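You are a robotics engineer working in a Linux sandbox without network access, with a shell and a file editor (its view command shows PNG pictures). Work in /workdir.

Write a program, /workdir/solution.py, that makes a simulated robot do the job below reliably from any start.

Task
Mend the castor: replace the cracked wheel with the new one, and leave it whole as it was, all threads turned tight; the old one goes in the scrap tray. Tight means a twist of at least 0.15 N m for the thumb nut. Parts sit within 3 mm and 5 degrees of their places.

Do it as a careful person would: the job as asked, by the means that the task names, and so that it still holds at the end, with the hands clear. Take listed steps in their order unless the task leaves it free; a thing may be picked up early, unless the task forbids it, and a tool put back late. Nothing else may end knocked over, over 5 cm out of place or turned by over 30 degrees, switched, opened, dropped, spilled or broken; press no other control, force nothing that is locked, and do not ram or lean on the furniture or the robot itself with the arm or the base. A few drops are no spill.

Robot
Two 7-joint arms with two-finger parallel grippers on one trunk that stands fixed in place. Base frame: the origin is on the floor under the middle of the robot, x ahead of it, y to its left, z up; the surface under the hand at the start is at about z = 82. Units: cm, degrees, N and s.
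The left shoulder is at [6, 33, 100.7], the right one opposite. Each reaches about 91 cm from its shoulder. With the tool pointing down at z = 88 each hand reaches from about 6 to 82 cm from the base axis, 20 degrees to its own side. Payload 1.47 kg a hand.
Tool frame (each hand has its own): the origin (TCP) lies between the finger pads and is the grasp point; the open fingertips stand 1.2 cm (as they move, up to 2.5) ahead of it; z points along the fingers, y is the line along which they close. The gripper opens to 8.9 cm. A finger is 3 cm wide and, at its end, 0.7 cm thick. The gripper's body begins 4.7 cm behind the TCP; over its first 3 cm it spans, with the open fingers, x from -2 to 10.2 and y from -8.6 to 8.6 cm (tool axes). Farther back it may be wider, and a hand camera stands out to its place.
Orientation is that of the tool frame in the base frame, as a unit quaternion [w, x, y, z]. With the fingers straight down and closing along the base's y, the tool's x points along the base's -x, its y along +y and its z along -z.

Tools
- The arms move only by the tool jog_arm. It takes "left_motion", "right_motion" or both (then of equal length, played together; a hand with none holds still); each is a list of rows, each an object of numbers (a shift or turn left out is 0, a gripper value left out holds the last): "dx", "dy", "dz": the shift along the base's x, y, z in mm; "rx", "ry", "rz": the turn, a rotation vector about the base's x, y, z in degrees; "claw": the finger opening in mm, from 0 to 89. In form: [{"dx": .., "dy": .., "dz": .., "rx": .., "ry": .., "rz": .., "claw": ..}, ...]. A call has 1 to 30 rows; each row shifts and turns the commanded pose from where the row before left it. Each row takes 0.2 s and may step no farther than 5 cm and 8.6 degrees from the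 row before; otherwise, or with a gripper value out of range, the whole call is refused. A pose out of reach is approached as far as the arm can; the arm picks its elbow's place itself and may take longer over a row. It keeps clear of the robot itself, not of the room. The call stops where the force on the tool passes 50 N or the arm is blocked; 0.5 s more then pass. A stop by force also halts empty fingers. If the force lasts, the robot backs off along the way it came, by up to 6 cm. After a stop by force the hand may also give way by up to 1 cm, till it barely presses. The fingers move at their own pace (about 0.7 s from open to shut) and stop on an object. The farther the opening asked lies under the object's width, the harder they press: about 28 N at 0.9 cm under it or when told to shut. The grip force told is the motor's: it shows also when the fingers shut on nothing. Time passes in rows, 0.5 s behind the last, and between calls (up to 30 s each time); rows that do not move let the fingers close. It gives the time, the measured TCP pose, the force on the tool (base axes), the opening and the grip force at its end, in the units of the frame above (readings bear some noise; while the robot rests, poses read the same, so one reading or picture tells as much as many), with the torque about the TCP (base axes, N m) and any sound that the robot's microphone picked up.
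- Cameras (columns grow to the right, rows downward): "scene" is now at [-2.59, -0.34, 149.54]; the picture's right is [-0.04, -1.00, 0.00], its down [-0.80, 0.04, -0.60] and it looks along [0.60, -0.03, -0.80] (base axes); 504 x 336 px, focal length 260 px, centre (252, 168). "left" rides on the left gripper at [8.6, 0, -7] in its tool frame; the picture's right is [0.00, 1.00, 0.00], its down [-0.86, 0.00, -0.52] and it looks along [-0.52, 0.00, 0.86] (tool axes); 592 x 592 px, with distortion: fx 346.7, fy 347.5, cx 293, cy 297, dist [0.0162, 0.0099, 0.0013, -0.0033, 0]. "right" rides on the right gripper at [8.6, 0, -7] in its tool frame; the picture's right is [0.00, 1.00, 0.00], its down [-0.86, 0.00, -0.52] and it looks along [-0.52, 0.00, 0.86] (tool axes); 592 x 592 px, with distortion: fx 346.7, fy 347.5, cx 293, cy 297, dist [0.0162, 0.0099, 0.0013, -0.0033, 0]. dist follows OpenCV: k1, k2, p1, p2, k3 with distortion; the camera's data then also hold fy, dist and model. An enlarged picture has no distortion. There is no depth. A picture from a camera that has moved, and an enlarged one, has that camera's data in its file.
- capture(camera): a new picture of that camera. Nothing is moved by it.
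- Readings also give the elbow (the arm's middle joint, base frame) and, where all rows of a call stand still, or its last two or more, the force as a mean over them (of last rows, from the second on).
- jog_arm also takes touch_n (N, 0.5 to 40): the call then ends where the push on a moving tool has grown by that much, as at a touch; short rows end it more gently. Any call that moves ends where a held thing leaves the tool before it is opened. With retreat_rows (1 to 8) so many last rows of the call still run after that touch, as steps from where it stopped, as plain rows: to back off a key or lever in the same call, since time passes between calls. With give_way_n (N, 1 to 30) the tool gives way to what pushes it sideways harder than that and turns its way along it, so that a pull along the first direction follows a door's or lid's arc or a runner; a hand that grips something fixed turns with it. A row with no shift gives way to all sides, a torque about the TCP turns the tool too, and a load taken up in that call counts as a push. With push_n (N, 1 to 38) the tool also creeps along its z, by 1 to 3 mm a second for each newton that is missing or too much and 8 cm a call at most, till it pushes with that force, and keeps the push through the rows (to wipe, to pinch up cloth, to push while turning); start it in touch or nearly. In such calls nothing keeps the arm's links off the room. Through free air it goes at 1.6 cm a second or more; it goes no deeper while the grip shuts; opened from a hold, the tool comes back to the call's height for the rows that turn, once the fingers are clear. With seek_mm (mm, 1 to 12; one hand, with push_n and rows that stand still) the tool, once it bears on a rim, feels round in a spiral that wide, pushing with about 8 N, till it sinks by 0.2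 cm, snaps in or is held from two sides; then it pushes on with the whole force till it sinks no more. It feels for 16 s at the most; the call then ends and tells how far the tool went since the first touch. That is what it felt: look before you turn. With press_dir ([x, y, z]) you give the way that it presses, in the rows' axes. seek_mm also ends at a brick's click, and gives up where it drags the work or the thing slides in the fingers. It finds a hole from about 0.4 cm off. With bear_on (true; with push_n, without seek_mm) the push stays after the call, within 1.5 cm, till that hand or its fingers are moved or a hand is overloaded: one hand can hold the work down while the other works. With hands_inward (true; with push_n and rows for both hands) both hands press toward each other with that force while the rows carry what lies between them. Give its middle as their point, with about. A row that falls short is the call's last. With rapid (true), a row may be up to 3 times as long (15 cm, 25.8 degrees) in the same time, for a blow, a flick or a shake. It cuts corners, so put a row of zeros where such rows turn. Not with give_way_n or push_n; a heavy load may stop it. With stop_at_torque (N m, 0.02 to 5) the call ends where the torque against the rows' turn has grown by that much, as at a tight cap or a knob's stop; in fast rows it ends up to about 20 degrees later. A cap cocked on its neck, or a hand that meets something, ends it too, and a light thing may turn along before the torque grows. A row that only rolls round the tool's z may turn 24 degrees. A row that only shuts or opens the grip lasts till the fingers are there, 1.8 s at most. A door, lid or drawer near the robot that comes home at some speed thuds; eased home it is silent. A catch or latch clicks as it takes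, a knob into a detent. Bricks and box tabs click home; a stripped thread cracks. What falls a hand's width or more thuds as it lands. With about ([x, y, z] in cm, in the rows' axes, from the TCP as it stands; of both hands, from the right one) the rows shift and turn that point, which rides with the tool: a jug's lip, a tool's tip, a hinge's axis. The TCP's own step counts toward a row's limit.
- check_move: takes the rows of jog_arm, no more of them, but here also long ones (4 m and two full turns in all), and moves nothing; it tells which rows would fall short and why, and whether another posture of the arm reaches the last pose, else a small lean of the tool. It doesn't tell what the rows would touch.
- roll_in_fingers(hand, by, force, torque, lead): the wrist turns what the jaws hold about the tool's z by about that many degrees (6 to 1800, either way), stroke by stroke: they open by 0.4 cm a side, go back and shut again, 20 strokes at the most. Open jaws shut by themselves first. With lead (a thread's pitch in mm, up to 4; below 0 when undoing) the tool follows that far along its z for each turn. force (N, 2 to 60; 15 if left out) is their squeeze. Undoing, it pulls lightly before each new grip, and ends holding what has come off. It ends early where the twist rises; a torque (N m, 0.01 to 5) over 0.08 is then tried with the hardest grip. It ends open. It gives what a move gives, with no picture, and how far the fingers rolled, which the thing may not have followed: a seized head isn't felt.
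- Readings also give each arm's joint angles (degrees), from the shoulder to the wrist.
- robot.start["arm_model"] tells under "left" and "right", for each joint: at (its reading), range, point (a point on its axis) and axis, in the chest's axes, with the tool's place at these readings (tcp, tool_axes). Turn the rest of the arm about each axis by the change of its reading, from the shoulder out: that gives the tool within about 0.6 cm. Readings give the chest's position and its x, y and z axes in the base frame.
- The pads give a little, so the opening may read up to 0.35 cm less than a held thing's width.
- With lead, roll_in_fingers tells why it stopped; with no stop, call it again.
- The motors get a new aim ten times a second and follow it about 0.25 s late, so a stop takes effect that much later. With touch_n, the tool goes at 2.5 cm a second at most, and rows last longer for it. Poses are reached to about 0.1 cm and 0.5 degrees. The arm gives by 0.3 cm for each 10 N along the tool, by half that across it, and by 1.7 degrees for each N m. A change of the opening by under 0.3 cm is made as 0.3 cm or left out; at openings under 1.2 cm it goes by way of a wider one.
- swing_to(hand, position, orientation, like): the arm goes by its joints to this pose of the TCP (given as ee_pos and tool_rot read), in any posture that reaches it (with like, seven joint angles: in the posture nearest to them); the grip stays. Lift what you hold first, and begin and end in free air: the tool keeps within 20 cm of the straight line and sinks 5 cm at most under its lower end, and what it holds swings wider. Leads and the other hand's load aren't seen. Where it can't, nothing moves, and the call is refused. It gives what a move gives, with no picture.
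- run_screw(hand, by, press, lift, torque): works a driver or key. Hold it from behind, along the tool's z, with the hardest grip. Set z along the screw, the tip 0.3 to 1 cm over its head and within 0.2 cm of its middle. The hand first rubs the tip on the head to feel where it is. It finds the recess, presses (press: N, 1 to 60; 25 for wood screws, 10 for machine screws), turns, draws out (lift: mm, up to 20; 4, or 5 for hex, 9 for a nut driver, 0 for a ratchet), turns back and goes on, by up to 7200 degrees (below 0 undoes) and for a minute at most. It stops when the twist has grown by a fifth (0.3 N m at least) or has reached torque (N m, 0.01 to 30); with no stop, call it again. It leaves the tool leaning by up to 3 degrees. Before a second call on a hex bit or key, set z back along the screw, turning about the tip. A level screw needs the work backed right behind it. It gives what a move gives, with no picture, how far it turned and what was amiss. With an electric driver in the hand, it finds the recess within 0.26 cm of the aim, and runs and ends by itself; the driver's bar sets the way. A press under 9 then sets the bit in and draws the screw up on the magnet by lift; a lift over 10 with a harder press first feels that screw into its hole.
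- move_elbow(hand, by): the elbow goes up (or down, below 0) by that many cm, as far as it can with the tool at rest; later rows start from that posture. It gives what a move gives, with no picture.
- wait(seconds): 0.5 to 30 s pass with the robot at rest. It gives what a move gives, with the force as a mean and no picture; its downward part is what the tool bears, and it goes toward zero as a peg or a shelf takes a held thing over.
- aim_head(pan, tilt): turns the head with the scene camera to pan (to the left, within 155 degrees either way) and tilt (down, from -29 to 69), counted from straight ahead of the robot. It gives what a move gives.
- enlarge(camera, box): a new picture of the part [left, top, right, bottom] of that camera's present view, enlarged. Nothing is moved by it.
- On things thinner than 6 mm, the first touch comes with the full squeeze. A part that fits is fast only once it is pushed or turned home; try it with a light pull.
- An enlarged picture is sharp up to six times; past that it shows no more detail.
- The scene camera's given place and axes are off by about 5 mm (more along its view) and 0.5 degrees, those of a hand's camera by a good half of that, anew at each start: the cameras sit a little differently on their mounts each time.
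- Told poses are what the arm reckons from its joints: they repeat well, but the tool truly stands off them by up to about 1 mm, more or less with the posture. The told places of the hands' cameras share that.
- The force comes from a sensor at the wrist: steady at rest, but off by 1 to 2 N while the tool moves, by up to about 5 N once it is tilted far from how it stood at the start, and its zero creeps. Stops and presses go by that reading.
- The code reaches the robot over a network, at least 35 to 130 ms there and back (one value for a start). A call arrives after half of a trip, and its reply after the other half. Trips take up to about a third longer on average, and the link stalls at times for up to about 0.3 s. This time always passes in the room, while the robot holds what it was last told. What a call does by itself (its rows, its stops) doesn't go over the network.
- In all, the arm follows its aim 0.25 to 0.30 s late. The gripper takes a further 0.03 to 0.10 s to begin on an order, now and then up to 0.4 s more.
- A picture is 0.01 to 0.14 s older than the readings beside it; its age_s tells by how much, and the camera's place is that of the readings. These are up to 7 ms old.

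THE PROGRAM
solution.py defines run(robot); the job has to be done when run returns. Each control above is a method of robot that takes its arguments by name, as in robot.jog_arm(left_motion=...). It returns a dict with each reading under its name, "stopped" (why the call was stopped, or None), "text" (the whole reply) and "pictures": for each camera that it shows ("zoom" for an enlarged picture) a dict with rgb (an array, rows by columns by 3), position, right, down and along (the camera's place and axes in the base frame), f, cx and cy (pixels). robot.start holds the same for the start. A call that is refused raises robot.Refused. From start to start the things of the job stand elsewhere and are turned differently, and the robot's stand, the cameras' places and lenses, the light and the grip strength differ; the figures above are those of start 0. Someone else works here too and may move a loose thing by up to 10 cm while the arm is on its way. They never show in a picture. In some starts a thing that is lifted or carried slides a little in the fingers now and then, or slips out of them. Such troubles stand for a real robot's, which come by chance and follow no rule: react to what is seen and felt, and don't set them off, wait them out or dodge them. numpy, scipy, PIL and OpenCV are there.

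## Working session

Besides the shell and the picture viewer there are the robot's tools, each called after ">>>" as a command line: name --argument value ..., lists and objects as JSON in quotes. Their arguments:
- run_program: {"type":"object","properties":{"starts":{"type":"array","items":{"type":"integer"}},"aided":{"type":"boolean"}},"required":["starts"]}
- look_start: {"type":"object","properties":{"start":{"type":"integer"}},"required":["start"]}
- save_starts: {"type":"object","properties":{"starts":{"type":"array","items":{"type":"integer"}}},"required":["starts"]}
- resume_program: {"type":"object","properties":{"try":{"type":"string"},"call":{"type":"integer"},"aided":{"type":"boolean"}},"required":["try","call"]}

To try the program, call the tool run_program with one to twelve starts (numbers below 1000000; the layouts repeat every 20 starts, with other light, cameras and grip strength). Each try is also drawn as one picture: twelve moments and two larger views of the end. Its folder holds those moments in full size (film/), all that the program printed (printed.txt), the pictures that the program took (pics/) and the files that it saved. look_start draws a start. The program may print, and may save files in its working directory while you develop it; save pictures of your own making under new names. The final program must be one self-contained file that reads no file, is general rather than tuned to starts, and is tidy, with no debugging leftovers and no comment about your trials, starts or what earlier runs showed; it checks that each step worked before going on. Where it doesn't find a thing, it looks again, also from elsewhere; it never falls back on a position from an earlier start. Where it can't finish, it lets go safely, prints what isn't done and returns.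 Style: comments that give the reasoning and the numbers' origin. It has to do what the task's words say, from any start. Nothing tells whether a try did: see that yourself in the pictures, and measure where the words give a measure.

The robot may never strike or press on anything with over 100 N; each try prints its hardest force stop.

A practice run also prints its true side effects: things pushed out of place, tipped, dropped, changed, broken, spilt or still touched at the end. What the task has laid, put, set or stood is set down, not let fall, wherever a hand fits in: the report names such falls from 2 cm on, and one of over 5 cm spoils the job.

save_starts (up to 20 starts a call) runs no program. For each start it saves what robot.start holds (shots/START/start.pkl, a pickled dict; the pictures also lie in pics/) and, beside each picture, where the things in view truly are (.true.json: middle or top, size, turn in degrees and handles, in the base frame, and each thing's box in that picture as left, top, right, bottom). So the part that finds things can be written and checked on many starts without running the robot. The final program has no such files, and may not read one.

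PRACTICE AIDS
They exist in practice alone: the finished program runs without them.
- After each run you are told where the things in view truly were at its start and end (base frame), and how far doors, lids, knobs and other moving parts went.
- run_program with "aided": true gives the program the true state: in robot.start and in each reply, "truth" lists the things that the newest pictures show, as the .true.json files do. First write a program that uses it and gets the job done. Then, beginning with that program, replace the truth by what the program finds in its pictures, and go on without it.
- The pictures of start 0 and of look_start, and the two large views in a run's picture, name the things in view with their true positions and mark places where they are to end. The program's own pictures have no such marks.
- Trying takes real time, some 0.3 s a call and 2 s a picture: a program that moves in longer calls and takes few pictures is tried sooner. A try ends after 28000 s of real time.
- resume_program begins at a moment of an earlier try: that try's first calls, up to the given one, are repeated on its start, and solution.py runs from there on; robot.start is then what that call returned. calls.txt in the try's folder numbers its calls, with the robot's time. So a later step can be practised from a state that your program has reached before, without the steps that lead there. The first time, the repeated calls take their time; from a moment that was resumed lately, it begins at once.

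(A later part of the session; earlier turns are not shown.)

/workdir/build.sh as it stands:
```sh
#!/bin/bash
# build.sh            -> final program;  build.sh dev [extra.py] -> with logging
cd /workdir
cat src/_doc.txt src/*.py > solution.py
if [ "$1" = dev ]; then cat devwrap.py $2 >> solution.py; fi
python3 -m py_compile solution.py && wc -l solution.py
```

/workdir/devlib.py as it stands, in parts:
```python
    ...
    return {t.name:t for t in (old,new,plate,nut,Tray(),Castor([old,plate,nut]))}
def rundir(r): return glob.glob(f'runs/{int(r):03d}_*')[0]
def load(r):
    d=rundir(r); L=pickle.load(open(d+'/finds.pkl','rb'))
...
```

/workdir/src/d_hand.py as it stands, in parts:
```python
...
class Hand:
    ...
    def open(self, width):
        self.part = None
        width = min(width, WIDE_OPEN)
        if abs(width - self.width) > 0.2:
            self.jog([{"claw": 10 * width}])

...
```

```bash
cd /workdir && wc runs/018_start1/log.txt && cut -c1-200 runs/018_start1/log.txt | head -150
```

```text
  302  4647 26789 runs/018_start1/log.txt
> survey []
  #1 t3 jog_ r n11  [26.01, -41.04, 111.91] h0.1 t0.2 j7 -159.2 w8.89 g0.0 F[0.3, 0.1, 0.1]  
  #2 t5 jog_ l n7  [25.99, 41.02, 112.01] h-0.0 t0.1 j7 -142.8 w8.89 g0.0 F[0.3, -0.2, -0.1]  
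  find castor [level] v[4] n7982: [38.81, 7.44, 0.0] h-0.2 t0.0 s0.81 6.7s 
  find scrap tray [level] v[4] n820: [38.98, 26.03, 0.0] h-0.3 t0.0 s0.99 0.1s ERR [0.98, 1.03, 0.05] dyaw -0.3 truetilt 0
  find new wheel [level] v[4] n267: [42.34, -6.08, 1.09] h-0.9 t0.0 s0.78 0.0s ERR [0.84, 0.22, -0.01] dyaw 0.0 truetilt 0
  #9 t18 jog_ l n1  [26.01, 41.0, 112.0] h-0.0 t0.2 j7 -142.8 w2.81 g0.1 F[0.1, -0.1, -0.1]  
  #10 t21 jog_ l n13  [29.28, 7.37, 97.11] h0.0 t0.2 j7 -116.8 w2.81 g0.0 F[-0.2, -0.2, -0.2]  
  #11 t26 jog_ l n21 {'touch_n': 6} [29.27, 7.44, 87.01] h0.1 t0.4 j7 -118.0 w2.81 g0.0 F[-0.1, -0.2, -0.1]  
  #12 t32 jog_ l n30 {'touch_n': 3} [29.3, 7.4, 84.54] h0.0 t0.4 j7 -119.6 w2.81 g0.1 F[0.0, 0.0, 0.4] stopped in row 27 (left hand): the force on the tool changed by as much as was asked; the command
  #13 t34 jog_ l n9  [29.18, 7.53, 97.07] h0.0 t0.5 j7 -116.9 w2.81 g0.1 F[0.1, -0.1, -0.1]  
  #14 t36 jog_ l n5  [38.88, 7.44, 105.01] h0.0 t0.3 j7 -131.5 w2.81 g0.0 F[-0.1, -0.1, -0.2]  
  #15 t37 jog_ l n1  [38.87, 7.44, 105.0] h0.0 t0.3 j7 -131.5 w8.84 g0.0 F[-0.1, -0.2, -0.2]  
  find castor [None] v[16] n750: [37.98, 6.93, 0.12] h-0.4 t0.0 s0.87 1.0s ERR [-0.02, -0.08, 0.12] dyaw -0.4 truetilt 0
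  #17 t41 jog_ l n13  [37.98, 6.94, 97.07] h90.2 t0.5 j7 -44.6 w8.84 g0.2 F[-0.3, -0.3, 0.0]  
  find castor [None] v[18] n121: [37.96, 6.86, 0.19] h-0.3 t0.0 s0.91 0.2s ERR [-0.04, -0.14, 0.19] dyaw -0.3 truetilt 0
  #19 t45 jog_ l n12  [37.91, 6.78, 105.0] h179.8 t0.5 j7 44.3 w8.84 g0.1 F[-0.2, -0.2, -0.2]  
  find castor [None] v[20] n121: [38.07, 6.88, 0.18] h-0.5 t0.0 s0.86 0.6s ERR [0.07, -0.13, 0.18] dyaw -0.5 truetilt 0
  #21 t46 jog_ l n3  [38.11, 6.9, 97.04] h-179.8 t0.3 j7 43.0 w8.89 g0.0 F[-0.1, 0.0, -0.1]  
  find castor [None] v[22] n121: [38.02, 6.85, 0.18] h-0.4 t0.0 s0.87 0.6s ERR [0.02, -0.15, 0.18] dyaw -0.4 truetilt 0
  #23 t53 jog_ l n25  [38.04, 6.91, 97.01] h-0.1 t0.3 j7 -131.4 w8.84 g0.0 F[-0.3, -0.2, -0.2]  
  find castor [None] v[24] n121: [38.02, 6.94, 0.16] h-0.3 t0.0 s0.93 0.2s ERR [0.02, -0.07, 0.16] dyaw -0.3 truetilt 0
  CAL left bench 82.011 [-0.12 -0.16  0.15] [-0.23  0.21 -0.09] [38.01, 6.9, 0.0] h-0.2 t0.0 ([39.0, 7.0, 85.4], -90.0)
> locate ['thumb nut']
  #25 t54 jog_ l n1  [38.06, 6.91, 96.99] h-0.5 t0.3 j7 -132.1 w8.84 g0.0 F[-0.2, -0.4, -0.2]  
  find castor [level] v[26] n25: [38.05, 6.89, 0.0] h-0.2 t0.0 s0.92 0.2s ERR [0.05, -0.11, 0.0] dyaw -0.2 truetilt 0
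  find thumb nut [stud] v[26] n12: [38.05, 6.89, 6.44] h-0.1 t1.0 s0.98 0.1s ERR [0.05, -0.11, -0.06] dyaw 0.0 truetilt 0
> pick ['thumb nut']
> unscrew []
> approach ['thumb nut']
  #27 t56 jog_ l n1  [38.06, 6.91, 97.01] h-0.5 t0.3 j7 -132.1 w4.47 g0.1 F[-0.1, -0.2, -0.1]  
  #28 t57 jog_ l n1  [38.05, 6.91, 97.03] h0.0 t0.4 j7 -131.2 w4.47 g0.0 F[-0.2, -0.1, -0.1]  
  #29 t59 jog_ l n6 {'touch_n': 6} [38.04, 6.92, 94.45] h0.0 t0.5 j7 -132.6 w4.47 g0.1 F[0.2, -0.3, 0.0]  
  find castor [level] v[30] n25: [38.03, 6.91, 0.0] h-0.2 t0.0 s0.87 0.4s ERR [0.03, -0.1, 0.0] dyaw -0.2 truetilt 0
  find thumb nut [stud] v[30] n12: [38.03, 6.91, 6.44] h-0.2 t1.1 s1.00 0.1s ERR [0.03, -0.09, -0.06] dyaw 0.0 truetilt 0
  #31 t63 jog_ l n17 {'touch_n': 4} [38.05, 6.95, 90.47] h-0.6 t0.5 j7 -135.4 w4.47 g0.1 F[-0.2, -0.3, -0.2]  
  GRIP 0.03 [38.05, 6.91, 8.43] h-0.1 t0.4 4.5 True
  #32 t130 roll l n0 {'by': -1080.0, 'torque': 0.6, 'lead': -1.25} [37.93, 6.91, 90.8] h-70.7 t0.8 j7 147.2 w4.21 g0.0 F[-0.2, -0.1, -0.2]  
       {'stopped': None, 'fingers rolled': -1010.0, 'strokes': 6}
> locate ['thumb nut']
  #33 t132 jog_ l n5  [37.86, 6.96, 97.05] h-70.7 t0.8 j7 146.2 w4.21 g0.1 F[-0.1, 0.0, -0.4]  
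  #34 t138 jog_ l n30  [37.86, 6.93, 96.97] h66.9 t0.5 j7 -73.6 w4.21 g0.0 F[-0.1, 0.2, -0.2]  
  #35 t141 jog_ l n9  [37.85, 6.88, 96.98] h-0.2 t0.4 j7 -139.8 w4.21 g0.1 F[-0.2, 0.2, -0.1]  
  #36 t142 jog_ l n1  [37.85, 6.89, 96.98] h-0.2 t0.4 j7 -139.8 w8.89 g0.0 F[-0.1, 0.1, -0.1]  
  find castor [level] v[37] n25: [38.01, 6.93, 0.0] h-0.1 t0.0 s0.92 0.2s ERR [0.01, -0.07, 0.0] dyaw -0.1 truetilt 0
  find thumb nut [stud] v[37] n12: [38.01, 6.93, 6.78] h-0.2 t0.9 s0.99 0.1s ERR [0.01, -0.07, -0.02] dyaw 0.0 truetilt 0
> approach ['thumb nut']
  #38 t144 jog_ l n1  [37.85, 6.89, 96.98] h-0.2 t0.4 j7 -139.8 w4.47 g0.0 F[-0.1, 0.0, -0.1]  
  #39 t146 jog_ l n5  [37.91, 7.0, 97.07] h30.3 t0.7 j7 -109.5 w4.47 g0.1 F[-0.2, 0.3, -0.3]  
  #40 t147 jog_ l n5 {'touch_n': 6} [37.96, 7.03, 94.82] h29.7 t0.6 j7 -110.4 w4.47 g0.1 F[-0.3, 0.0, -0.1]  
  find castor [level] v[41] n25: [38.01, 6.91, 0.0] h0.0 t0.0 s0.92 0.2s ERR [0.01, -0.09, 0.0] dyaw 0.0 truetilt 0
  find thumb nut [stud] v[41] n12: [38.0, 6.92, 6.81] h0.1 t0.9 s0.99 0.1s ERR [0.0, -0.08, 0.01] dyaw 0.0 truetilt 0
  #42 t151 jog_ l n17 {'touch_n': 4} [37.96, 6.92, 90.79] h30.1 t0.7 j7 -109.5 w4.47 g0.0 F[-0.1, -0.1, 0.1]  
  GRIP 0.05 [37.99, 6.95, 8.77] h29.8 t0.7 4.5 True
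  #43 t217 roll l n0 {'by': -1080.0, 'torque': 0.6, 'lead': -1.25} [37.98, 6.96, 91.15] h-59.2 t0.4 j7 157.3 w4.21 g0.0 F[-0.3, 0.1, 0.0]  
       {'stopped': None, 'fingers rolled': -990.0, 'strokes': 6}
> locate ['thumb nut']
  #44 t218 jog_ l n4  [37.89, 6.96, 97.06] h-59.2 t0.4 j7 155.9 w4.21 g0.1 F[-0.2, 0.3, -0.4]  
  #45 t225 jog_ l n30  [37.94, 6.94, 97.07] h80.6 t0.1 j7 -61.3 w4.21 g0.0 F[-0.2, 0.1, 0.1]  
  #46 t228 jog_ l n11  [37.96, 6.89, 97.03] h-0.2 t0.2 j7 -141.0 w4.21 g0.0 F[-0.1, 0.3, -0.2]  
  #47 t229 jog_ l n1  [37.97, 6.89, 97.03] h-0.2 t0.2 j7 -141.0 w8.84 g0.0 F[-0.1, 0.3, -0.2]  
  find castor [level] v[48] n25: [38.0, 6.92, 0.0] h-0.1 t0.0 s0.92 0.2s ERR [0.0, -0.08, 0.0] dyaw -0.1 truetilt 0
  find thumb nut [stud] v[48] n12: [38.0, 6.92, 7.12] h-0.1 t1.0 s0.99 0.1s ERR [0.0, -0.08, -0.08] dyaw 0.0 truetilt 0
> approach ['thumb nut']
  #49 t231 jog_ l n1  [37.97, 6.89, 97.03] h-0.2 t0.2 j7 -140.9 w4.47 g0.1 F[0.0, 0.4, -0.2]  
  #50 t233 jog_ l n9  [37.83, 6.95, 97.04] h60.3 t0.8 j7 -81.4 w4.47 g0.1 F[-0.2, 0.1, -0.3]  
  #51 t235 jog_ l n4 {'touch_n': 6} [37.89, 7.05, 95.08] h59.7 t1.3 j7 -82.1 w4.47 g0.0 F[0.0, 0.1, -0.1]  
  find castor [level] v[52] n25: [37.93, 6.94, 0.0] h-0.1 t0.0 s0.93 0.2s ERR [-0.07, -0.06, 0.0] dyaw -0.1 truetilt 0
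  find thumb nut [stud] v[52] n12: [37.94, 6.94, 7.15] h0.3 t0.6 s0.99 0.1s ERR [-0.06, -0.06, -0.05] dyaw 0.0 truetilt 0
  #53 t239 jog_ l n16 {'touch_n': 4} [37.94, 6.94, 91.15] h60.3 t0.5 j7 -80.8 w4.47 g0.2 F[-0.4, 0.1, 0.0]  
  GRIP 0.07 [37.98, 6.94, 9.11] h59.9 t1.0 4.5 True
  #54 t248 roll l n0 {'by': -579.1333108314424, 'torque': 0.6, 'lead': -1.25} [37.97, 6.93, 91.72] h-59.9 t0.4 j7 156.9 w2.76 g28.5 F[0.1, -0.1, -0.7] it has come off its thread and is still held 
       {'stopped': 'it has come off its thread and is still held', 'fingers rolled': -240.0, 'strokes': 2}
> grip ['thumb nut']
  #55 t249 jog_ l n1  [37.96, 6.94, 91.7] h-59.9 t0.5 j7 156.9 w2.76 g27.8 F[0.0, 0.0, -0.5]  
  held [-0.02  0.   -1.99]
  #56 t250 jog_ l n2 {'touch_n': 6} [37.96, 6.93, 92.35] h-59.9 t0.4 j7 156.7 w2.76 g28.1 F[-0.1, 0.2, -0.8]  
> carry []
  #57 t257 jog_ l n30  [30.85, 6.92, 89.65] h91.5 t0.2 j7 -43.4 w2.76 g28.1 F[-0.2, 0.0, -0.5]  
  #58 t260 jog_ l n13  [27.69, 6.91, 85.92] h0.1 t0.3 j7 -128.2 w2.76 g27.7 F[0.0, 0.1, -0.6]  
> set_down []
  #59 t261 jog_ l n1 {'touch_n': 4} [27.85, 7.05, 85.93] h-0.3 t0.3 j7 -129.1 w2.76 g28.3 F[0.1, 0.2, -0.7]  
  #60 t264 jog_ l n22 {'touch_n': 3} [27.87, 7.0, 84.75] h-0.1 t0.1 j7 -129.0 w2.76 g28.0 F[0.0, 0.1, 0.4] stopped in row 15 (left hand): the force on the tool changed by as much as was asked; the com
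  #61 t265 jog_ l n1  [27.87, 7.0, 84.75] h-0.1 t0.2 j7 -129.0 w4.37 g0.0 F[0.1, -0.1, 0.3]  
> locate ['thumb nut']
  #62 t268 jog_ l n9  [27.85, 7.05, 97.03] h-0.1 t0.0 j7 -128.7 w4.37 g0.0 F[-0.1, 0.2, -0.3]  
  #63 t268 jog_ l n1  [27.81, 6.96, 97.02] h-0.1 t0.2 j7 -128.6 w4.37 g0.1 F[0.0, 0.0, -0.2]  
  #64 t270 jog_ l n1  [27.81, 6.96, 97.02] h-0.1 t0.2 j7 -128.6 w8.89 g0.0 F[-0.3, 0.0, -0.1]  
  find thumb nut [level] v[65] n81: [27.87, 6.98, 0.75] h-61.2 t0.0 s0.99 0.1s ERR [-0.03, -0.12, 0.05] dyaw 0.0 truetilt 0
Done: take the thumb nut off.
> locate ['cover plate']
  #66 t271 jog_ l n4  [39.75, 6.97, 96.96] h-0.1 t0.1 j7 -141.0 w8.89 g0.0 F[0.0, -0.1, -0.4]  
  find castor [level] v[67] n25: [37.94, 6.91, -0.0] h-0.2 t0.0 s0.97 0.2s ERR [-0.06, -0.09, -0.0] dyaw -0.2 truetilt 0
  find cover plate [stud] v[67] n21: [39.68, 6.91, 5.31] h-0.5 t0.6 s0.82 0.1s ERR [-0.02, -0.09, 0.01] dyaw -0.5 truetilt 0
> pick ['cover plate']
> approach ['cover plate']
  #68 t273 jog_ l n1  [39.74, 6.95, 96.98] h-0.1 t0.3 j7 -141.0 w6.68 g0.0 F[-0.2, -0.2, -0.1]  
  #69 t274 jog_ l n1  [39.66, 6.86, 96.99] h-0.2 t0.3 j7 -140.9 w6.68 g0.1 F[-0.2, -0.1, 0.0]  
  #70 t276 jog_ l n8 {'touch_n': 6} [39.68, 6.98, 93.3] h-0.6 t0.1 j7 -141.8 w6.68 g0.0 F[0.0, 0.0, 0.0]  
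  find castor [level] v[71] n25: [37.96, 6.93, 0.0] h-0.2 t0.0 s0.97 0.2s ERR [-0.04, -0.07, 0.0] dyaw -0.2 truetilt 0
  find cover plate [stud] v[71] n20: [39.7, 6.93, 5.31] h-0.3 t1.0 s0.79 0.1s ERR [-0.0, -0.07, 0.01] dyaw -0.3 truetilt 0
  #72 t280 jog_ l n16 {'touch_n': 4} [39.67, 6.97, 89.36] h-0.6 t0.1 j7 -142.4 w6.68 g0.0 F[-0.1, 0.2, 0.0]  
  GRIP 0.01 [39.68, 6.91, 7.32] h-0.5 t0.1 6.7 True
> grip ['cover plate']
  #73 t281 jog_ l n1  [39.68, 6.96, 89.36] h-0.1 t0.1 j7 -141.9 w4.99 g28.4 F[-0.2, 0.1, 0.0]  
  held [ 0.03  0.   -2.04]
  #74 t283 jog_ l n6 {'touch_n': 6} [39.64, 6.96, 92.02] h-0.1 t0.1 j7 -141.5 w4.99 g27.7 F[-0.2, 0.0, -0.2]  
> carry []
  #75 t287 jog_ l n16  [28.12, -4.62, 85.66] h-0.6 t0.2 j7 -120.9 w4.99 g27.8 F[-0.1, -0.2, -0.4]  
> set_down []
  #76 t287 jog_ l n1 {'touch_n': 4} [28.1, -4.56, 85.76] h-0.6 t0.2 j7 -120.8 w4.99 g27.6 F[-0.2, -0.2, -0.4]  
  #77 t291 jog_ l n23 {'touch_n': 3} [28.14, -4.6, 84.49] h-0.6 t0.1 j7 -120.8 w4.99 g27.9 F[0.0, 0.3, 0.4] stopped in row 15 (left hand): the force on the tool changed by as much as was asked; the co
  #78 t292 jog_ l n1  [28.14, -4.61, 84.49] h-0.6 t0.2 j7 -120.8 w6.6 g0.0 F[0.0, -0.1, 0.1]  
> locate ['cover plate']
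  #79 t294 jog_ l n9  [28.1, -4.58, 97.06] h-0.6 t0.3 j7 -121.2 w6.6 g0.0 F[-0.4, 0.2, -0.2]  
  #80 t295 jog_ l n1  [28.12, -4.59, 96.94] h-0.1 t0.3 j7 -120.9 w6.6 g0.1 F[-0.2, 0.1, -0.1]  
  #81 t296 jog_ l n1  [28.12, -4.58, 96.93] h-0.1 t0.3 j7 -120.9 w8.89 g0.1 F[-0.2, 0.0, 0.0]  
  find cover plate [level] v[82] n49: [28.22, -4.61, 0.4] h-0.7 t0.0 s1.00 0.1s ERR [0.02, -0.11, 0.0] dyaw 0.3 truetilt 0
Done: take the cover plate off.
  #83 t299 jog_ l n11  [39.01, 26.05, 97.06] h-0.1 t0.3 j7 -157.0 w8.89 g0.1 F[-0.3, -0.1, 0.2]  
  find scrap tray [level] v[84] n25: [38.0, 24.96, 0.0] h-0.1 t0.0 s1.00 0.1s ERR [-0.0, -0.04, 0.05] dyaw -0.1 truetilt 0
> locate ['cracked wheel']
  #85 t302 jog_ l n7  [38.01, 6.94, 96.98] h-0.1 t0.3 j7 -139.0 w8.89 g0.0 F[0.0, 0.0, -0.2]  
  find castor [level] v[86] n25: [37.99, 6.95, -0.0] h-0.2 t0.0 s1.00 0.1s ERR [-0.01, -0.06, -0.0] dyaw -0.2 truetilt 0
  find cracked wheel [stud] v[86] n42: [37.98, 6.95, 3.74] h0.1 t0.3 s0.88 0.1s ERR [-0.02, -0.05, -0.06] dyaw 0.0 truetilt 0
> pick ['cracked wheel']
> approach ['cracked wheel']
  #87 t305 jog_ l n1  [38.01, 6.94, 96.99] h-0.1 t0.3 j7 -139.0 w7.28 g0.1 F[0.0, 0.1, -0.2]  
  #88 t306 jog_ l n1  [38.01, 6.94, 96.99] h-0.1 t0.3 j7 -139.0 w7.28 g0.0 F[-0.1, 0.1, -0.1]  
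  #89 t309 jog_ l n12 {'touch_n': 6} [37.98, 6.98, 91.11] h0.0 t0.5 j7 -140.1 w7.28 g0.1 F[-0.2, 0.1, 0.1]  
  find castor [level] v[90] n25: [38.01, 6.93, -0.0] h-0.2 t0.0 s0.98 0.1s ERR [0.01, -0.08, -0.0] dyaw -0.2 truetilt 0
  find cracked wheel [stud] v[90] n42: [38.0, 6.93, 3.76] h-0.6 t0.6 s0.85 0.1s ERR [-0.0, -0.07, -0.04] dyaw 0.0 truetilt 0
  #91 t313 jog_ l n16 {'touch_n': 4} [37.9, 6.92, 87.12] h-0.5 t0.8 j7 -139.8 w7.28 g0.1 F[-0.1, 0.0, 0.5]  
  GRIP 0.01 [37.98, 6.96, 5.14] h0.1 t0.2 7.3 True
> grip ['cracked wheel']
  #92 t314 jog_ l n1  [37.91, 6.92, 87.22] h-0.5 t0.8 j7 -139.8 w5.59 g28.5 F[0.0, 0.5, 0.2]  
  held [ 0.08  0.   -1.35]
  #93 t316 jog_ l n10 {'touch_n': 6} [37.93, 6.94, 91.96] h-0.6 t0.8 j7 -139.2 w5.59 g27.6 F[-0.1, 0.3, -0.6]  
> carry []
  #94 t320 jog_ l n16  [37.89, 24.93, 87.9] h-0.3 t0.2 j7 -156.3 w5.59 g27.9 F[-0.2, -0.2, -0.6]  
> measure_held []
  find cracked wheel [hand] v[95] n169: [37.89, 24.92, 4.51] h-0.6 t0.8 s0.96 0.1s ERR [-0.01, -0.08, 0.01] dyaw 0.0 truetilt 1
  HELD [ 0.01 -0.01 -1.38] [-0.5  0.5 -0. ] -0.3
  find scrap tray [level] v[96] n25: [38.08, 24.96, 0.0] h-0.2 t0.0 s0.74 0.1s ERR [0.08, -0.04, 0.05] dyaw -0.2 truetilt 0
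> set_down []
  #97 t323 jog_ l n8 {'touch_n': 4} [37.98, 24.95, 86.18] h0.2 t0.6 j7 -157.0 w5.59 g27.8 F[-0.3, 0.0, -0.4]  
  #98 t326 jog_ l n23 {'touch_n': 3} [38.01, 24.99, 84.9] h-0.3 t0.1 j7 -157.3 w5.56 g27.8 F[0.0, 0.1, 0.3] stopped in row 15 (left hand): the force on the tool changed by as much as was asked; the co
  #99 t327 jog_ l n1  [38.01, 24.99, 84.9] h-0.3 t0.1 j7 -157.3 w7.15 g0.0 F[-0.2, 0.1, 0.0]  
  #100 t329 jog_ l n9  [37.99, 24.94, 97.05] h-0.3 t0.1 j7 -155.7 w7.15 g0.1 F[0.1, 0.1, -0.2]  
  #101 t330 jog_ l n1  [38.01, 24.95, 97.06] h-0.3 t0.1 j7 -155.7 w7.15 g0.1 F[-0.2, 0.0, -0.1]  
```

```bash
cd /workdir && cut -c1-170 runs/018_start1/log.txt | sed -n '165,302p' | grep -v "n1  \[" 
```

```text
  find new wheel [level] v[111] n78: [41.43, -6.37, 1.09] h-0.9 t0.0 s0.97 0.1s ERR [-0.07, -0.07, -0.01] dyaw 0.0 truetilt 0
  #112 t346 jog_ l n16 {'touch_n': 4} [41.42, -6.36, 84.49] h-0.8 t0.3 j7 -134.4 w7.36 g0.1 F[0.1, 0.0, 0.2]  
  GRIP 0.0 [41.42, -6.38, 2.49] h-0.9 t0.0 7.3 True
> grip ['new wheel']
  held [ 0.01  0.   -1.39]
> slide_on ['new wheel']
> carry []
  #114 t350 jog_ l n13  [37.99, 6.96, 92.48] h-0.3 t0.4 j7 -139.7 w5.41 g28.2 F[0.0, -0.1, -0.7]  
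> measure_held []
  find new wheel [hand] v[115] n169: [38.02, 6.93, 9.06] h-0.4 t0.1 s0.93 0.1s ERR [0.02, -0.07, -0.04] dyaw 0.0 truetilt 0
  HELD [ 0.03 -0.04 -1.41] [-0.4 -0.  -0. ] -0.0
  find castor [level] v[115] n25: [38.01, 6.92, -0.0] h-0.2 t0.0 s1.00 0.1s ERR [0.01, -0.09, -0.0] dyaw -0.2 truetilt 0
  #117 t358 jog_ l n30 {'touch_n': 3} [37.93, 7.0, 89.13] h-0.3 t0.4 j7 -140.1 w5.41 g27.7 F[0.0, -0.4, -0.5]  
  #118 t363 jog_ l n23 {'touch_n': 3} [37.97, 6.96, 87.25] h-0.3 t0.4 j7 -140.3 w5.41 g28.1 F[-0.2, -0.1, 0.1] stopped in row 22 (left hand): the force on the tool change
> locate ['new wheel']
  #120 t366 jog_ l n7  [37.93, 6.86, 96.95] h-0.3 t0.5 j7 -139.5 w6.99 g0.1 F[0.0, -0.4, 0.1]  
  find castor [level] v[123] n25: [37.99, 6.92, -0.0] h-0.2 t0.0 s0.98 0.1s ERR [-0.01, -0.09, -0.0] dyaw -0.2 truetilt 0
  find new wheel [stud] v[123] n42: [37.99, 6.94, 3.74] h0.3 t0.8 s0.92 0.1s ERR [-0.01, -0.06, -0.06] dyaw 0.0 truetilt 0
Done: fit the new wheel.
> locate ['cover plate']
  #124 t370 jog_ l n6  [28.25, -4.63, 97.0] h-0.1 t0.2 j7 -121.1 w8.89 g0.0 F[0.0, -0.1, 0.0]  
  find cover plate [level] v[125] n49: [28.14, -4.71, 0.4] h-0.8 t0.0 s1.00 0.1s ERR [-0.06, -0.21, 0.0] dyaw 0.2 truetilt 0
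> pick ['cover plate']
> approach ['cover plate']
  #128 t376 jog_ l n18 {'touch_n': 6} [28.11, -4.63, 88.32] h-0.7 t0.3 j7 -121.4 w6.68 g0.0 F[-0.2, -0.1, 0.2]  
  find cover plate [level] v[129] n49: [28.19, -4.62, 0.4] h-0.8 t0.0 s1.00 0.1s ERR [-0.01, -0.12, 0.0] dyaw 0.2 truetilt 0
  #130 t380 jog_ l n16 {'touch_n': 4} [28.25, -4.68, 84.42] h-0.7 t0.3 j7 -121.1 w6.68 g0.1 F[-0.1, -0.1, 0.2]  
  GRIP 0.0 [28.14, -4.71, 2.4] h-0.8 t0.0 6.7 True
> grip ['cover plate']
  held [-0.06  0.   -2.01]
> slide_on ['cover plate']
> carry []
  #132 t385 jog_ l n16  [39.81, 6.87, 92.38] h0.3 t0.3 j7 -141.6 w4.99 g27.9 F[0.0, -0.4, -0.4]  
> measure_held []
  find cover plate [hand] v[133] n169: [39.74, 6.87, 8.38] h0.2 t0.2 s0.98 0.1s ERR [-0.06, -0.13, 0.08] dyaw 0.2 truetilt 1
  HELD [-0.06 -0.   -1.99] [-0.2 -0.1 -0. ] -0.1
  find castor [level] v[133] n25: [37.99, 6.93, -0.0] h-0.2 t0.0 s1.00 0.2s ERR [-0.01, -0.07, -0.0] dyaw -0.2 truetilt 0
  #135 t391 jog_ l n30 {'touch_n': 3} [39.82, 6.85, 90.14] h-0.2 t0.3 j7 -142.3 w4.99 g27.4 F[-0.3, 0.2, 0.3] stopped in row 23 (left hand): the force on the tool changed
  #136 t397 jog_ l n5 {'push_n': 8, 'seek_mm': 3} [39.75, 7.01, 89.35] h-0.1 t0.5 j7 -141.7 w4.99 g27.7 F[-0.7, -0.9, 0.7] stopped in row 5 (left hand): it sank and bears
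       {'stopped': 'stopped in row 5 (left hand): it sank and bears again, or is held from two sides; the commanded pose is now the measured one', 'the left tool went sin
> locate ['cover plate']
  #138 t400 jog_ l n6  [39.71, 6.9, 97.04] h-0.1 t0.5 j7 -141.4 w6.6 g0.0 F[-0.3, -0.2, 0.0]  
  find castor [level] v[141] n25: [38.0, 6.92, -0.0] h-0.2 t0.0 s1.00 0.2s ERR [-0.0, -0.08, -0.0] dyaw -0.2 truetilt 0
  find cover plate [stud] v[141] n21: [39.74, 6.96, 5.36] h-0.7 t0.8 s0.86 0.1s ERR [0.04, -0.14, 0.06] dyaw -0.7 truetilt 0
Done: put the cover plate back.
> locate ['thumb nut']
  #142 t404 jog_ l n4  [27.94, 6.99, 97.03] h-0.1 t0.2 j7 -131.6 w8.89 g0.0 F[0.1, -0.2, 0.3]  
  find thumb nut [level] v[143] n81: [27.9, 6.94, 0.75] h-61.4 t0.0 s1.00 0.1s ERR [-0.0, -0.16, 0.05] dyaw 0.0 truetilt 0
> pick ['thumb nut']
> approach ['thumb nut']
  #146 t410 jog_ l n17 {'touch_n': 6} [27.93, 6.95, 88.86] h-1.5 t0.3 j7 -132.5 w4.47 g0.1 F[-0.5, 0.0, 0.1]  
  find thumb nut [level] v[147] n81: [27.85, 6.98, 0.75] h-59.8 t0.0 s1.00 0.1s ERR [-0.05, -0.12, 0.05] dyaw 0.0 truetilt 0
  #148 t415 jog_ l n17 {'touch_n': 4} [27.85, 6.98, 84.71] h0.1 t0.4 j7 -130.7 w4.47 g0.1 F[-0.1, -0.4, 0.0]  
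  GRIP 0.0 [27.9, 6.94, 2.74] h-1.4 t0.0 4.5 True
> grip ['thumb nut']
  held [ 0.01  0.   -1.95]
> slide_on ['thumb nut']
> carry []
  #150 t419 jog_ l n12  [38.03, 6.93, 92.78] h0.2 t0.3 j7 -140.2 w2.76 g28.4 F[-0.4, -0.5, -0.6]  
> measure_held []
  find thumb nut [hand] v[151] n169: [38.28, 6.93, 8.59] h-59.7 t2.5 s0.96 0.1s ERR [0.18, -0.07, -0.21] dyaw 0.0 truetilt 0
  HELD [ 0.26 -0.01 -2.18] [ 0.  -2.6  0. ] -59.9
  find castor [level] v[151] n25: [38.01, 6.93, -0.0] h-0.2 t0.0 s0.95 0.2s ERR [0.01, -0.08, -0.0] dyaw -0.2 truetilt 0
  #153 t424 jog_ l n15 {'touch_n': 3} [37.92, 6.97, 91.49] h-0.2 t2.2 j7 -142.2 w2.76 g28.0 F[0.6, -0.3, 0.3] stopped in row 15 (left hand): the force on the tool changed
> locate ['thumb nut']
  #155 t426 jog_ l n4  [38.06, 6.89, 97.01] h-0.2 t2.7 j7 -142.0 w4.37 g0.0 F[-0.3, -0.3, -0.1]  
  find castor [level] v[158] n25: [37.98, 6.92, -0.0] h-0.3 t0.0 s0.92 0.2s ERR [-0.02, -0.08, -0.0] dyaw -0.3 truetilt 0
  find thumb nut [stud] v[158] n13: [37.98, 6.92, 7.18] h-0.6 t1.0 s1.00 0.1s ERR [-0.02, -0.08, -0.02] dyaw 0.0 truetilt 0
> screw_down []
> approach ['thumb nut']
  #161 t432 jog_ l n4 {'touch_n': 6} [38.0, 6.95, 95.2] h-0.2 t0.3 j7 -140.7 w4.52 g0.1 F[0.0, -0.4, 0.2]  
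  find castor [level] v[162] n25: [38.0, 6.99, -0.0] h-0.2 t0.0 s0.94 0.2s ERR [-0.0, -0.01, -0.0] dyaw -0.2 truetilt 0
  find thumb nut [stud] v[162] n13: [38.0, 6.99, 7.18] h-0.2 t1.0 s1.00 0.1s ERR [-0.0, -0.01, -0.02] dyaw 0.0 truetilt 0
  #163 t437 jog_ l n17 {'touch_n': 4} [37.97, 6.96, 91.2] h-0.2 t0.3 j7 -140.8 w4.52 g0.1 F[-0.1, -0.3, 0.4]  
  GRIP 0.02 [37.98, 6.93, 9.17] h-0.6 t0.3 4.5 True
  #164 t497 roll l n0 {'by': 1080.0, 'torque': 0.24, 'lead': 1.25} [37.93, 6.98, 90.72] h-10.6 t1.1 j7 -151.3 w4.21 g0.1 F[-0.2, -0.3, 0.0]  
       {'stopped': None, 'fingers rolled': 910.0, 'strokes': 6}
> locate ['thumb nut']
  #165 t498 jog_ l n5  [37.92, 6.83, 97.05] h-10.6 t1.1 j7 -151.8 w4.21 g0.0 F[-0.3, 0.1, 0.1]  
  #166 t499 jog_ l n2  [38.02, 6.98, 97.07] h-0.2 t0.5 j7 -143.0 w4.21 g0.0 F[0.1, -0.4, 0.0]  
  find castor [level] v[168] n25: [37.98, 6.96, -0.0] h-0.4 t0.0 s0.94 0.2s ERR [0.08, -0.05, -0.0] dyaw -0.4 truetilt 0
  find thumb nut [stud] v[168] n13: [37.98, 6.95, 6.86] h-0.6 t0.8 s0.99 0.1s ERR [0.08, -0.05, -0.04] dyaw 0.0 truetilt 0
> approach ['thumb nut']
  #171 t505 jog_ l n5 {'touch_n': 6} [37.97, 6.98, 94.84] h-0.7 t0.2 j7 -142.8 w4.52 g0.1 F[-0.2, -0.3, 0.1]  
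  find castor [level] v[172] n25: [37.99, 6.96, -0.0] h-0.3 t0.0 s0.89 0.4s ERR [0.09, -0.04, -0.0] dyaw -0.3 truetilt 0
  find thumb nut [stud] v[172] n13: [37.99, 6.96, 6.88] h-0.3 t1.1 s1.00 0.1s ERR [0.09, -0.04, -0.02] dyaw 0.0 truetilt 0
  #173 t509 jog_ l n16 {'touch_n': 4} [38.03, 6.93, 90.91] h-0.2 t0.2 j7 -141.9 w4.52 g0.0 F[-0.2, -0.2, 0.3]  
  GRIP 0.01 [37.98, 6.96, 8.85] h-0.6 t0.1 4.5 True
  #174 t570 roll l n0 {'by': 1080.0, 'torque': 0.24, 'lead': 1.25} [37.91, 6.96, 90.58] h-10.6 t0.5 j7 -152.5 w4.08 g0.0 F[-0.1, -0.7, 0.0]  
       {'stopped': None, 'fingers rolled': 910.0, 'strokes': 6}
> locate ['thumb nut']
  #175 t571 jog_ l n5  [37.92, 6.96, 97.06] h-10.6 t0.5 j7 -153.0 w4.08 g0.1 F[0.0, -0.3, 0.3]  
  #176 t572 jog_ l n2  [37.99, 6.94, 96.98] h-0.2 t0.3 j7 -142.7 w4.08 g0.1 F[-0.1, 0.0, 0.4]  
  find castor [level] v[178] n25: [37.97, 6.94, -0.0] h-0.4 t0.0 s0.92 0.2s ERR [0.07, -0.06, -0.0] dyaw -0.4 truetilt 0
  find thumb nut [stud] v[178] n13: [37.97, 6.94, 6.53] h-0.4 t1.0 s0.98 0.1s ERR [0.07, -0.06, -0.07] dyaw 0.0 truetilt 0
> approach ['thumb nut']
  #181 t578 jog_ l n5 {'touch_n': 6} [38.03, 6.96, 94.53] h-0.7 t0.5 j7 -143.5 w4.47 g0.0 F[-0.1, -0.4, 0.0]  
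  find castor [level] v[182] n25: [38.01, 6.97, -0.0] h-0.2 t0.0 s0.90 0.5s ERR [0.11, -0.03, -0.0] dyaw -0.2 truetilt 0
  find thumb nut [stud] v[182] n13: [38.01, 6.97, 6.56] h-0.1 t1.1 s0.98 0.1s ERR [0.11, -0.03, -0.04] dyaw 0.0 truetilt 0
  #183 t583 jog_ l n16 {'touch_n': 4} [37.96, 6.95, 90.57] h-0.2 t0.2 j7 -142.0 w4.47 g0.1 F[-0.1, -0.1, 0.0]  
  GRIP 0.0 [37.97, 6.94, 8.52] h-0.4 t0.0 4.5 True
  #184 t617 roll l n0 {'by': 1080.0, 'torque': 0.24, 'lead': 1.25} [37.87, 6.93, 90.25] h75.4 t0.5 j7 -66.9 w4.16 g0.1 F[-0.3, -0.3, -0.2] the twist at the wrist rose to 
       {'stopped': 'the twist at the wrist rose to the torque asked for', 'fingers rolled': 319.0, 'strokes': 4}
> locate ['thumb nut']
  #185 t619 jog_ l n5  [37.84, 7.03, 97.06] h75.4 t0.6 j7 -68.0 w4.16 g0.0 F[-0.4, -0.8, -0.2]  
  #186 t622 jog_ l n11  [37.99, 6.83, 97.06] h-0.2 t0.2 j7 -142.1 w4.16 g0.0 F[-0.1, -0.9, 0.2]  
  find castor [level] v[188] n25: [37.94, 7.03, -0.0] h-1.5 t0.0 s0.94 0.2s ERR [0.04, -0.1, -0.0] dyaw -0.5 truetilt 0
  find thumb nut [stud] v[188] n13: [37.94, 7.02, 6.41] h-1.4 t0.9 s0.96 0.1s ERR [0.04, -0.08, -0.09] dyaw 0.0 truetilt 0
Done: screw the thumb nut on tight.
  #189 t627 jog_ l n14  [26.02, 41.09, 112.01] h0.3 t0.0 j7 -159.5 w8.84 g0.1 F[-0.3, -0.5, 0.1]  
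```

View /workdir/runs/018_start1/film.png

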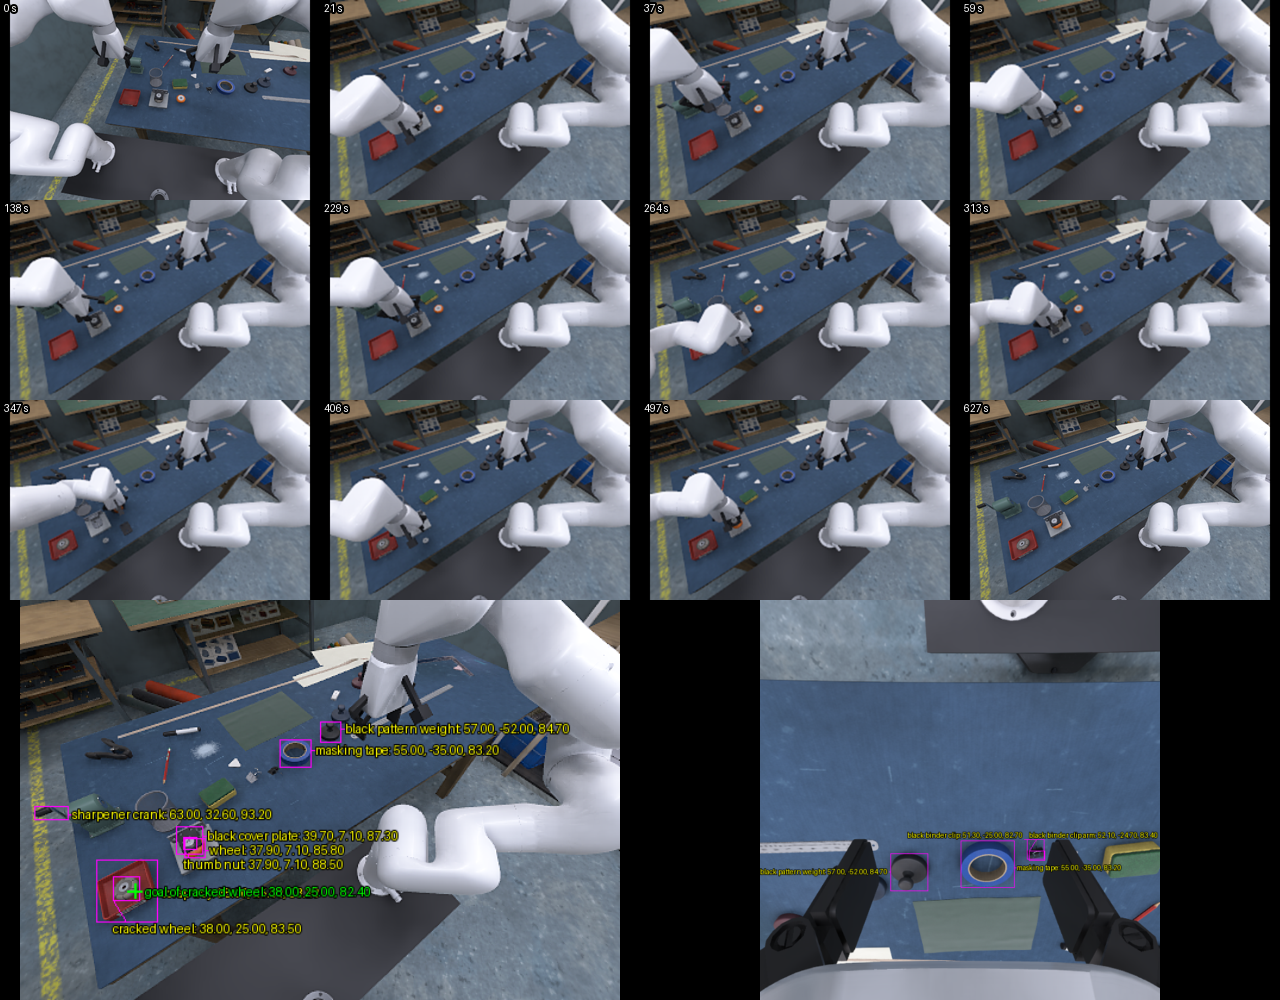

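```bash
cd /workdir && cat > log.sh <<'EOF'
#!/bin/bash
# log.sh RUN START [from-regex] : condensed log
f=/workdir/runs/$(printf %03d $1)_start$2/log.txt
awk "/${3:-.}/,0" $f | cut -c1-${W:-175}
EOF
python3 - <<'EOF'
s=open('/workdir/devlib.py').read()
s=s.replace("def rundir(r): return glob.glob(f'runs/{int(r):03d}_*')[0]","def rundir(r):\n    a,_,b=str(r).partition('_'); return glob.glob(f'runs/{int(a):03d}_start{b or \"*\"}')[0]")
open('/workdir/devlib.py','w').write(s)
EOF
cat show.py; ./build.sh dev
```

```text
exec(open('devlib.py').read())
L=load(sys.argv[1]); want=[int(a) for a in sys.argv[2:]]; ims=[]
for e in L:
    if e['views'][0]['n'] in want:
        th,vs=entry(e)
        for v in vs: ims.append(drawfit(v,th,e['pose'] if e['pose'] is not None else e['prior']))
sheet(ims,min(3,len(ims)) if len(ims)!=4 else 2,None if len(ims)<=6 else 500)
1335 solution.py
```

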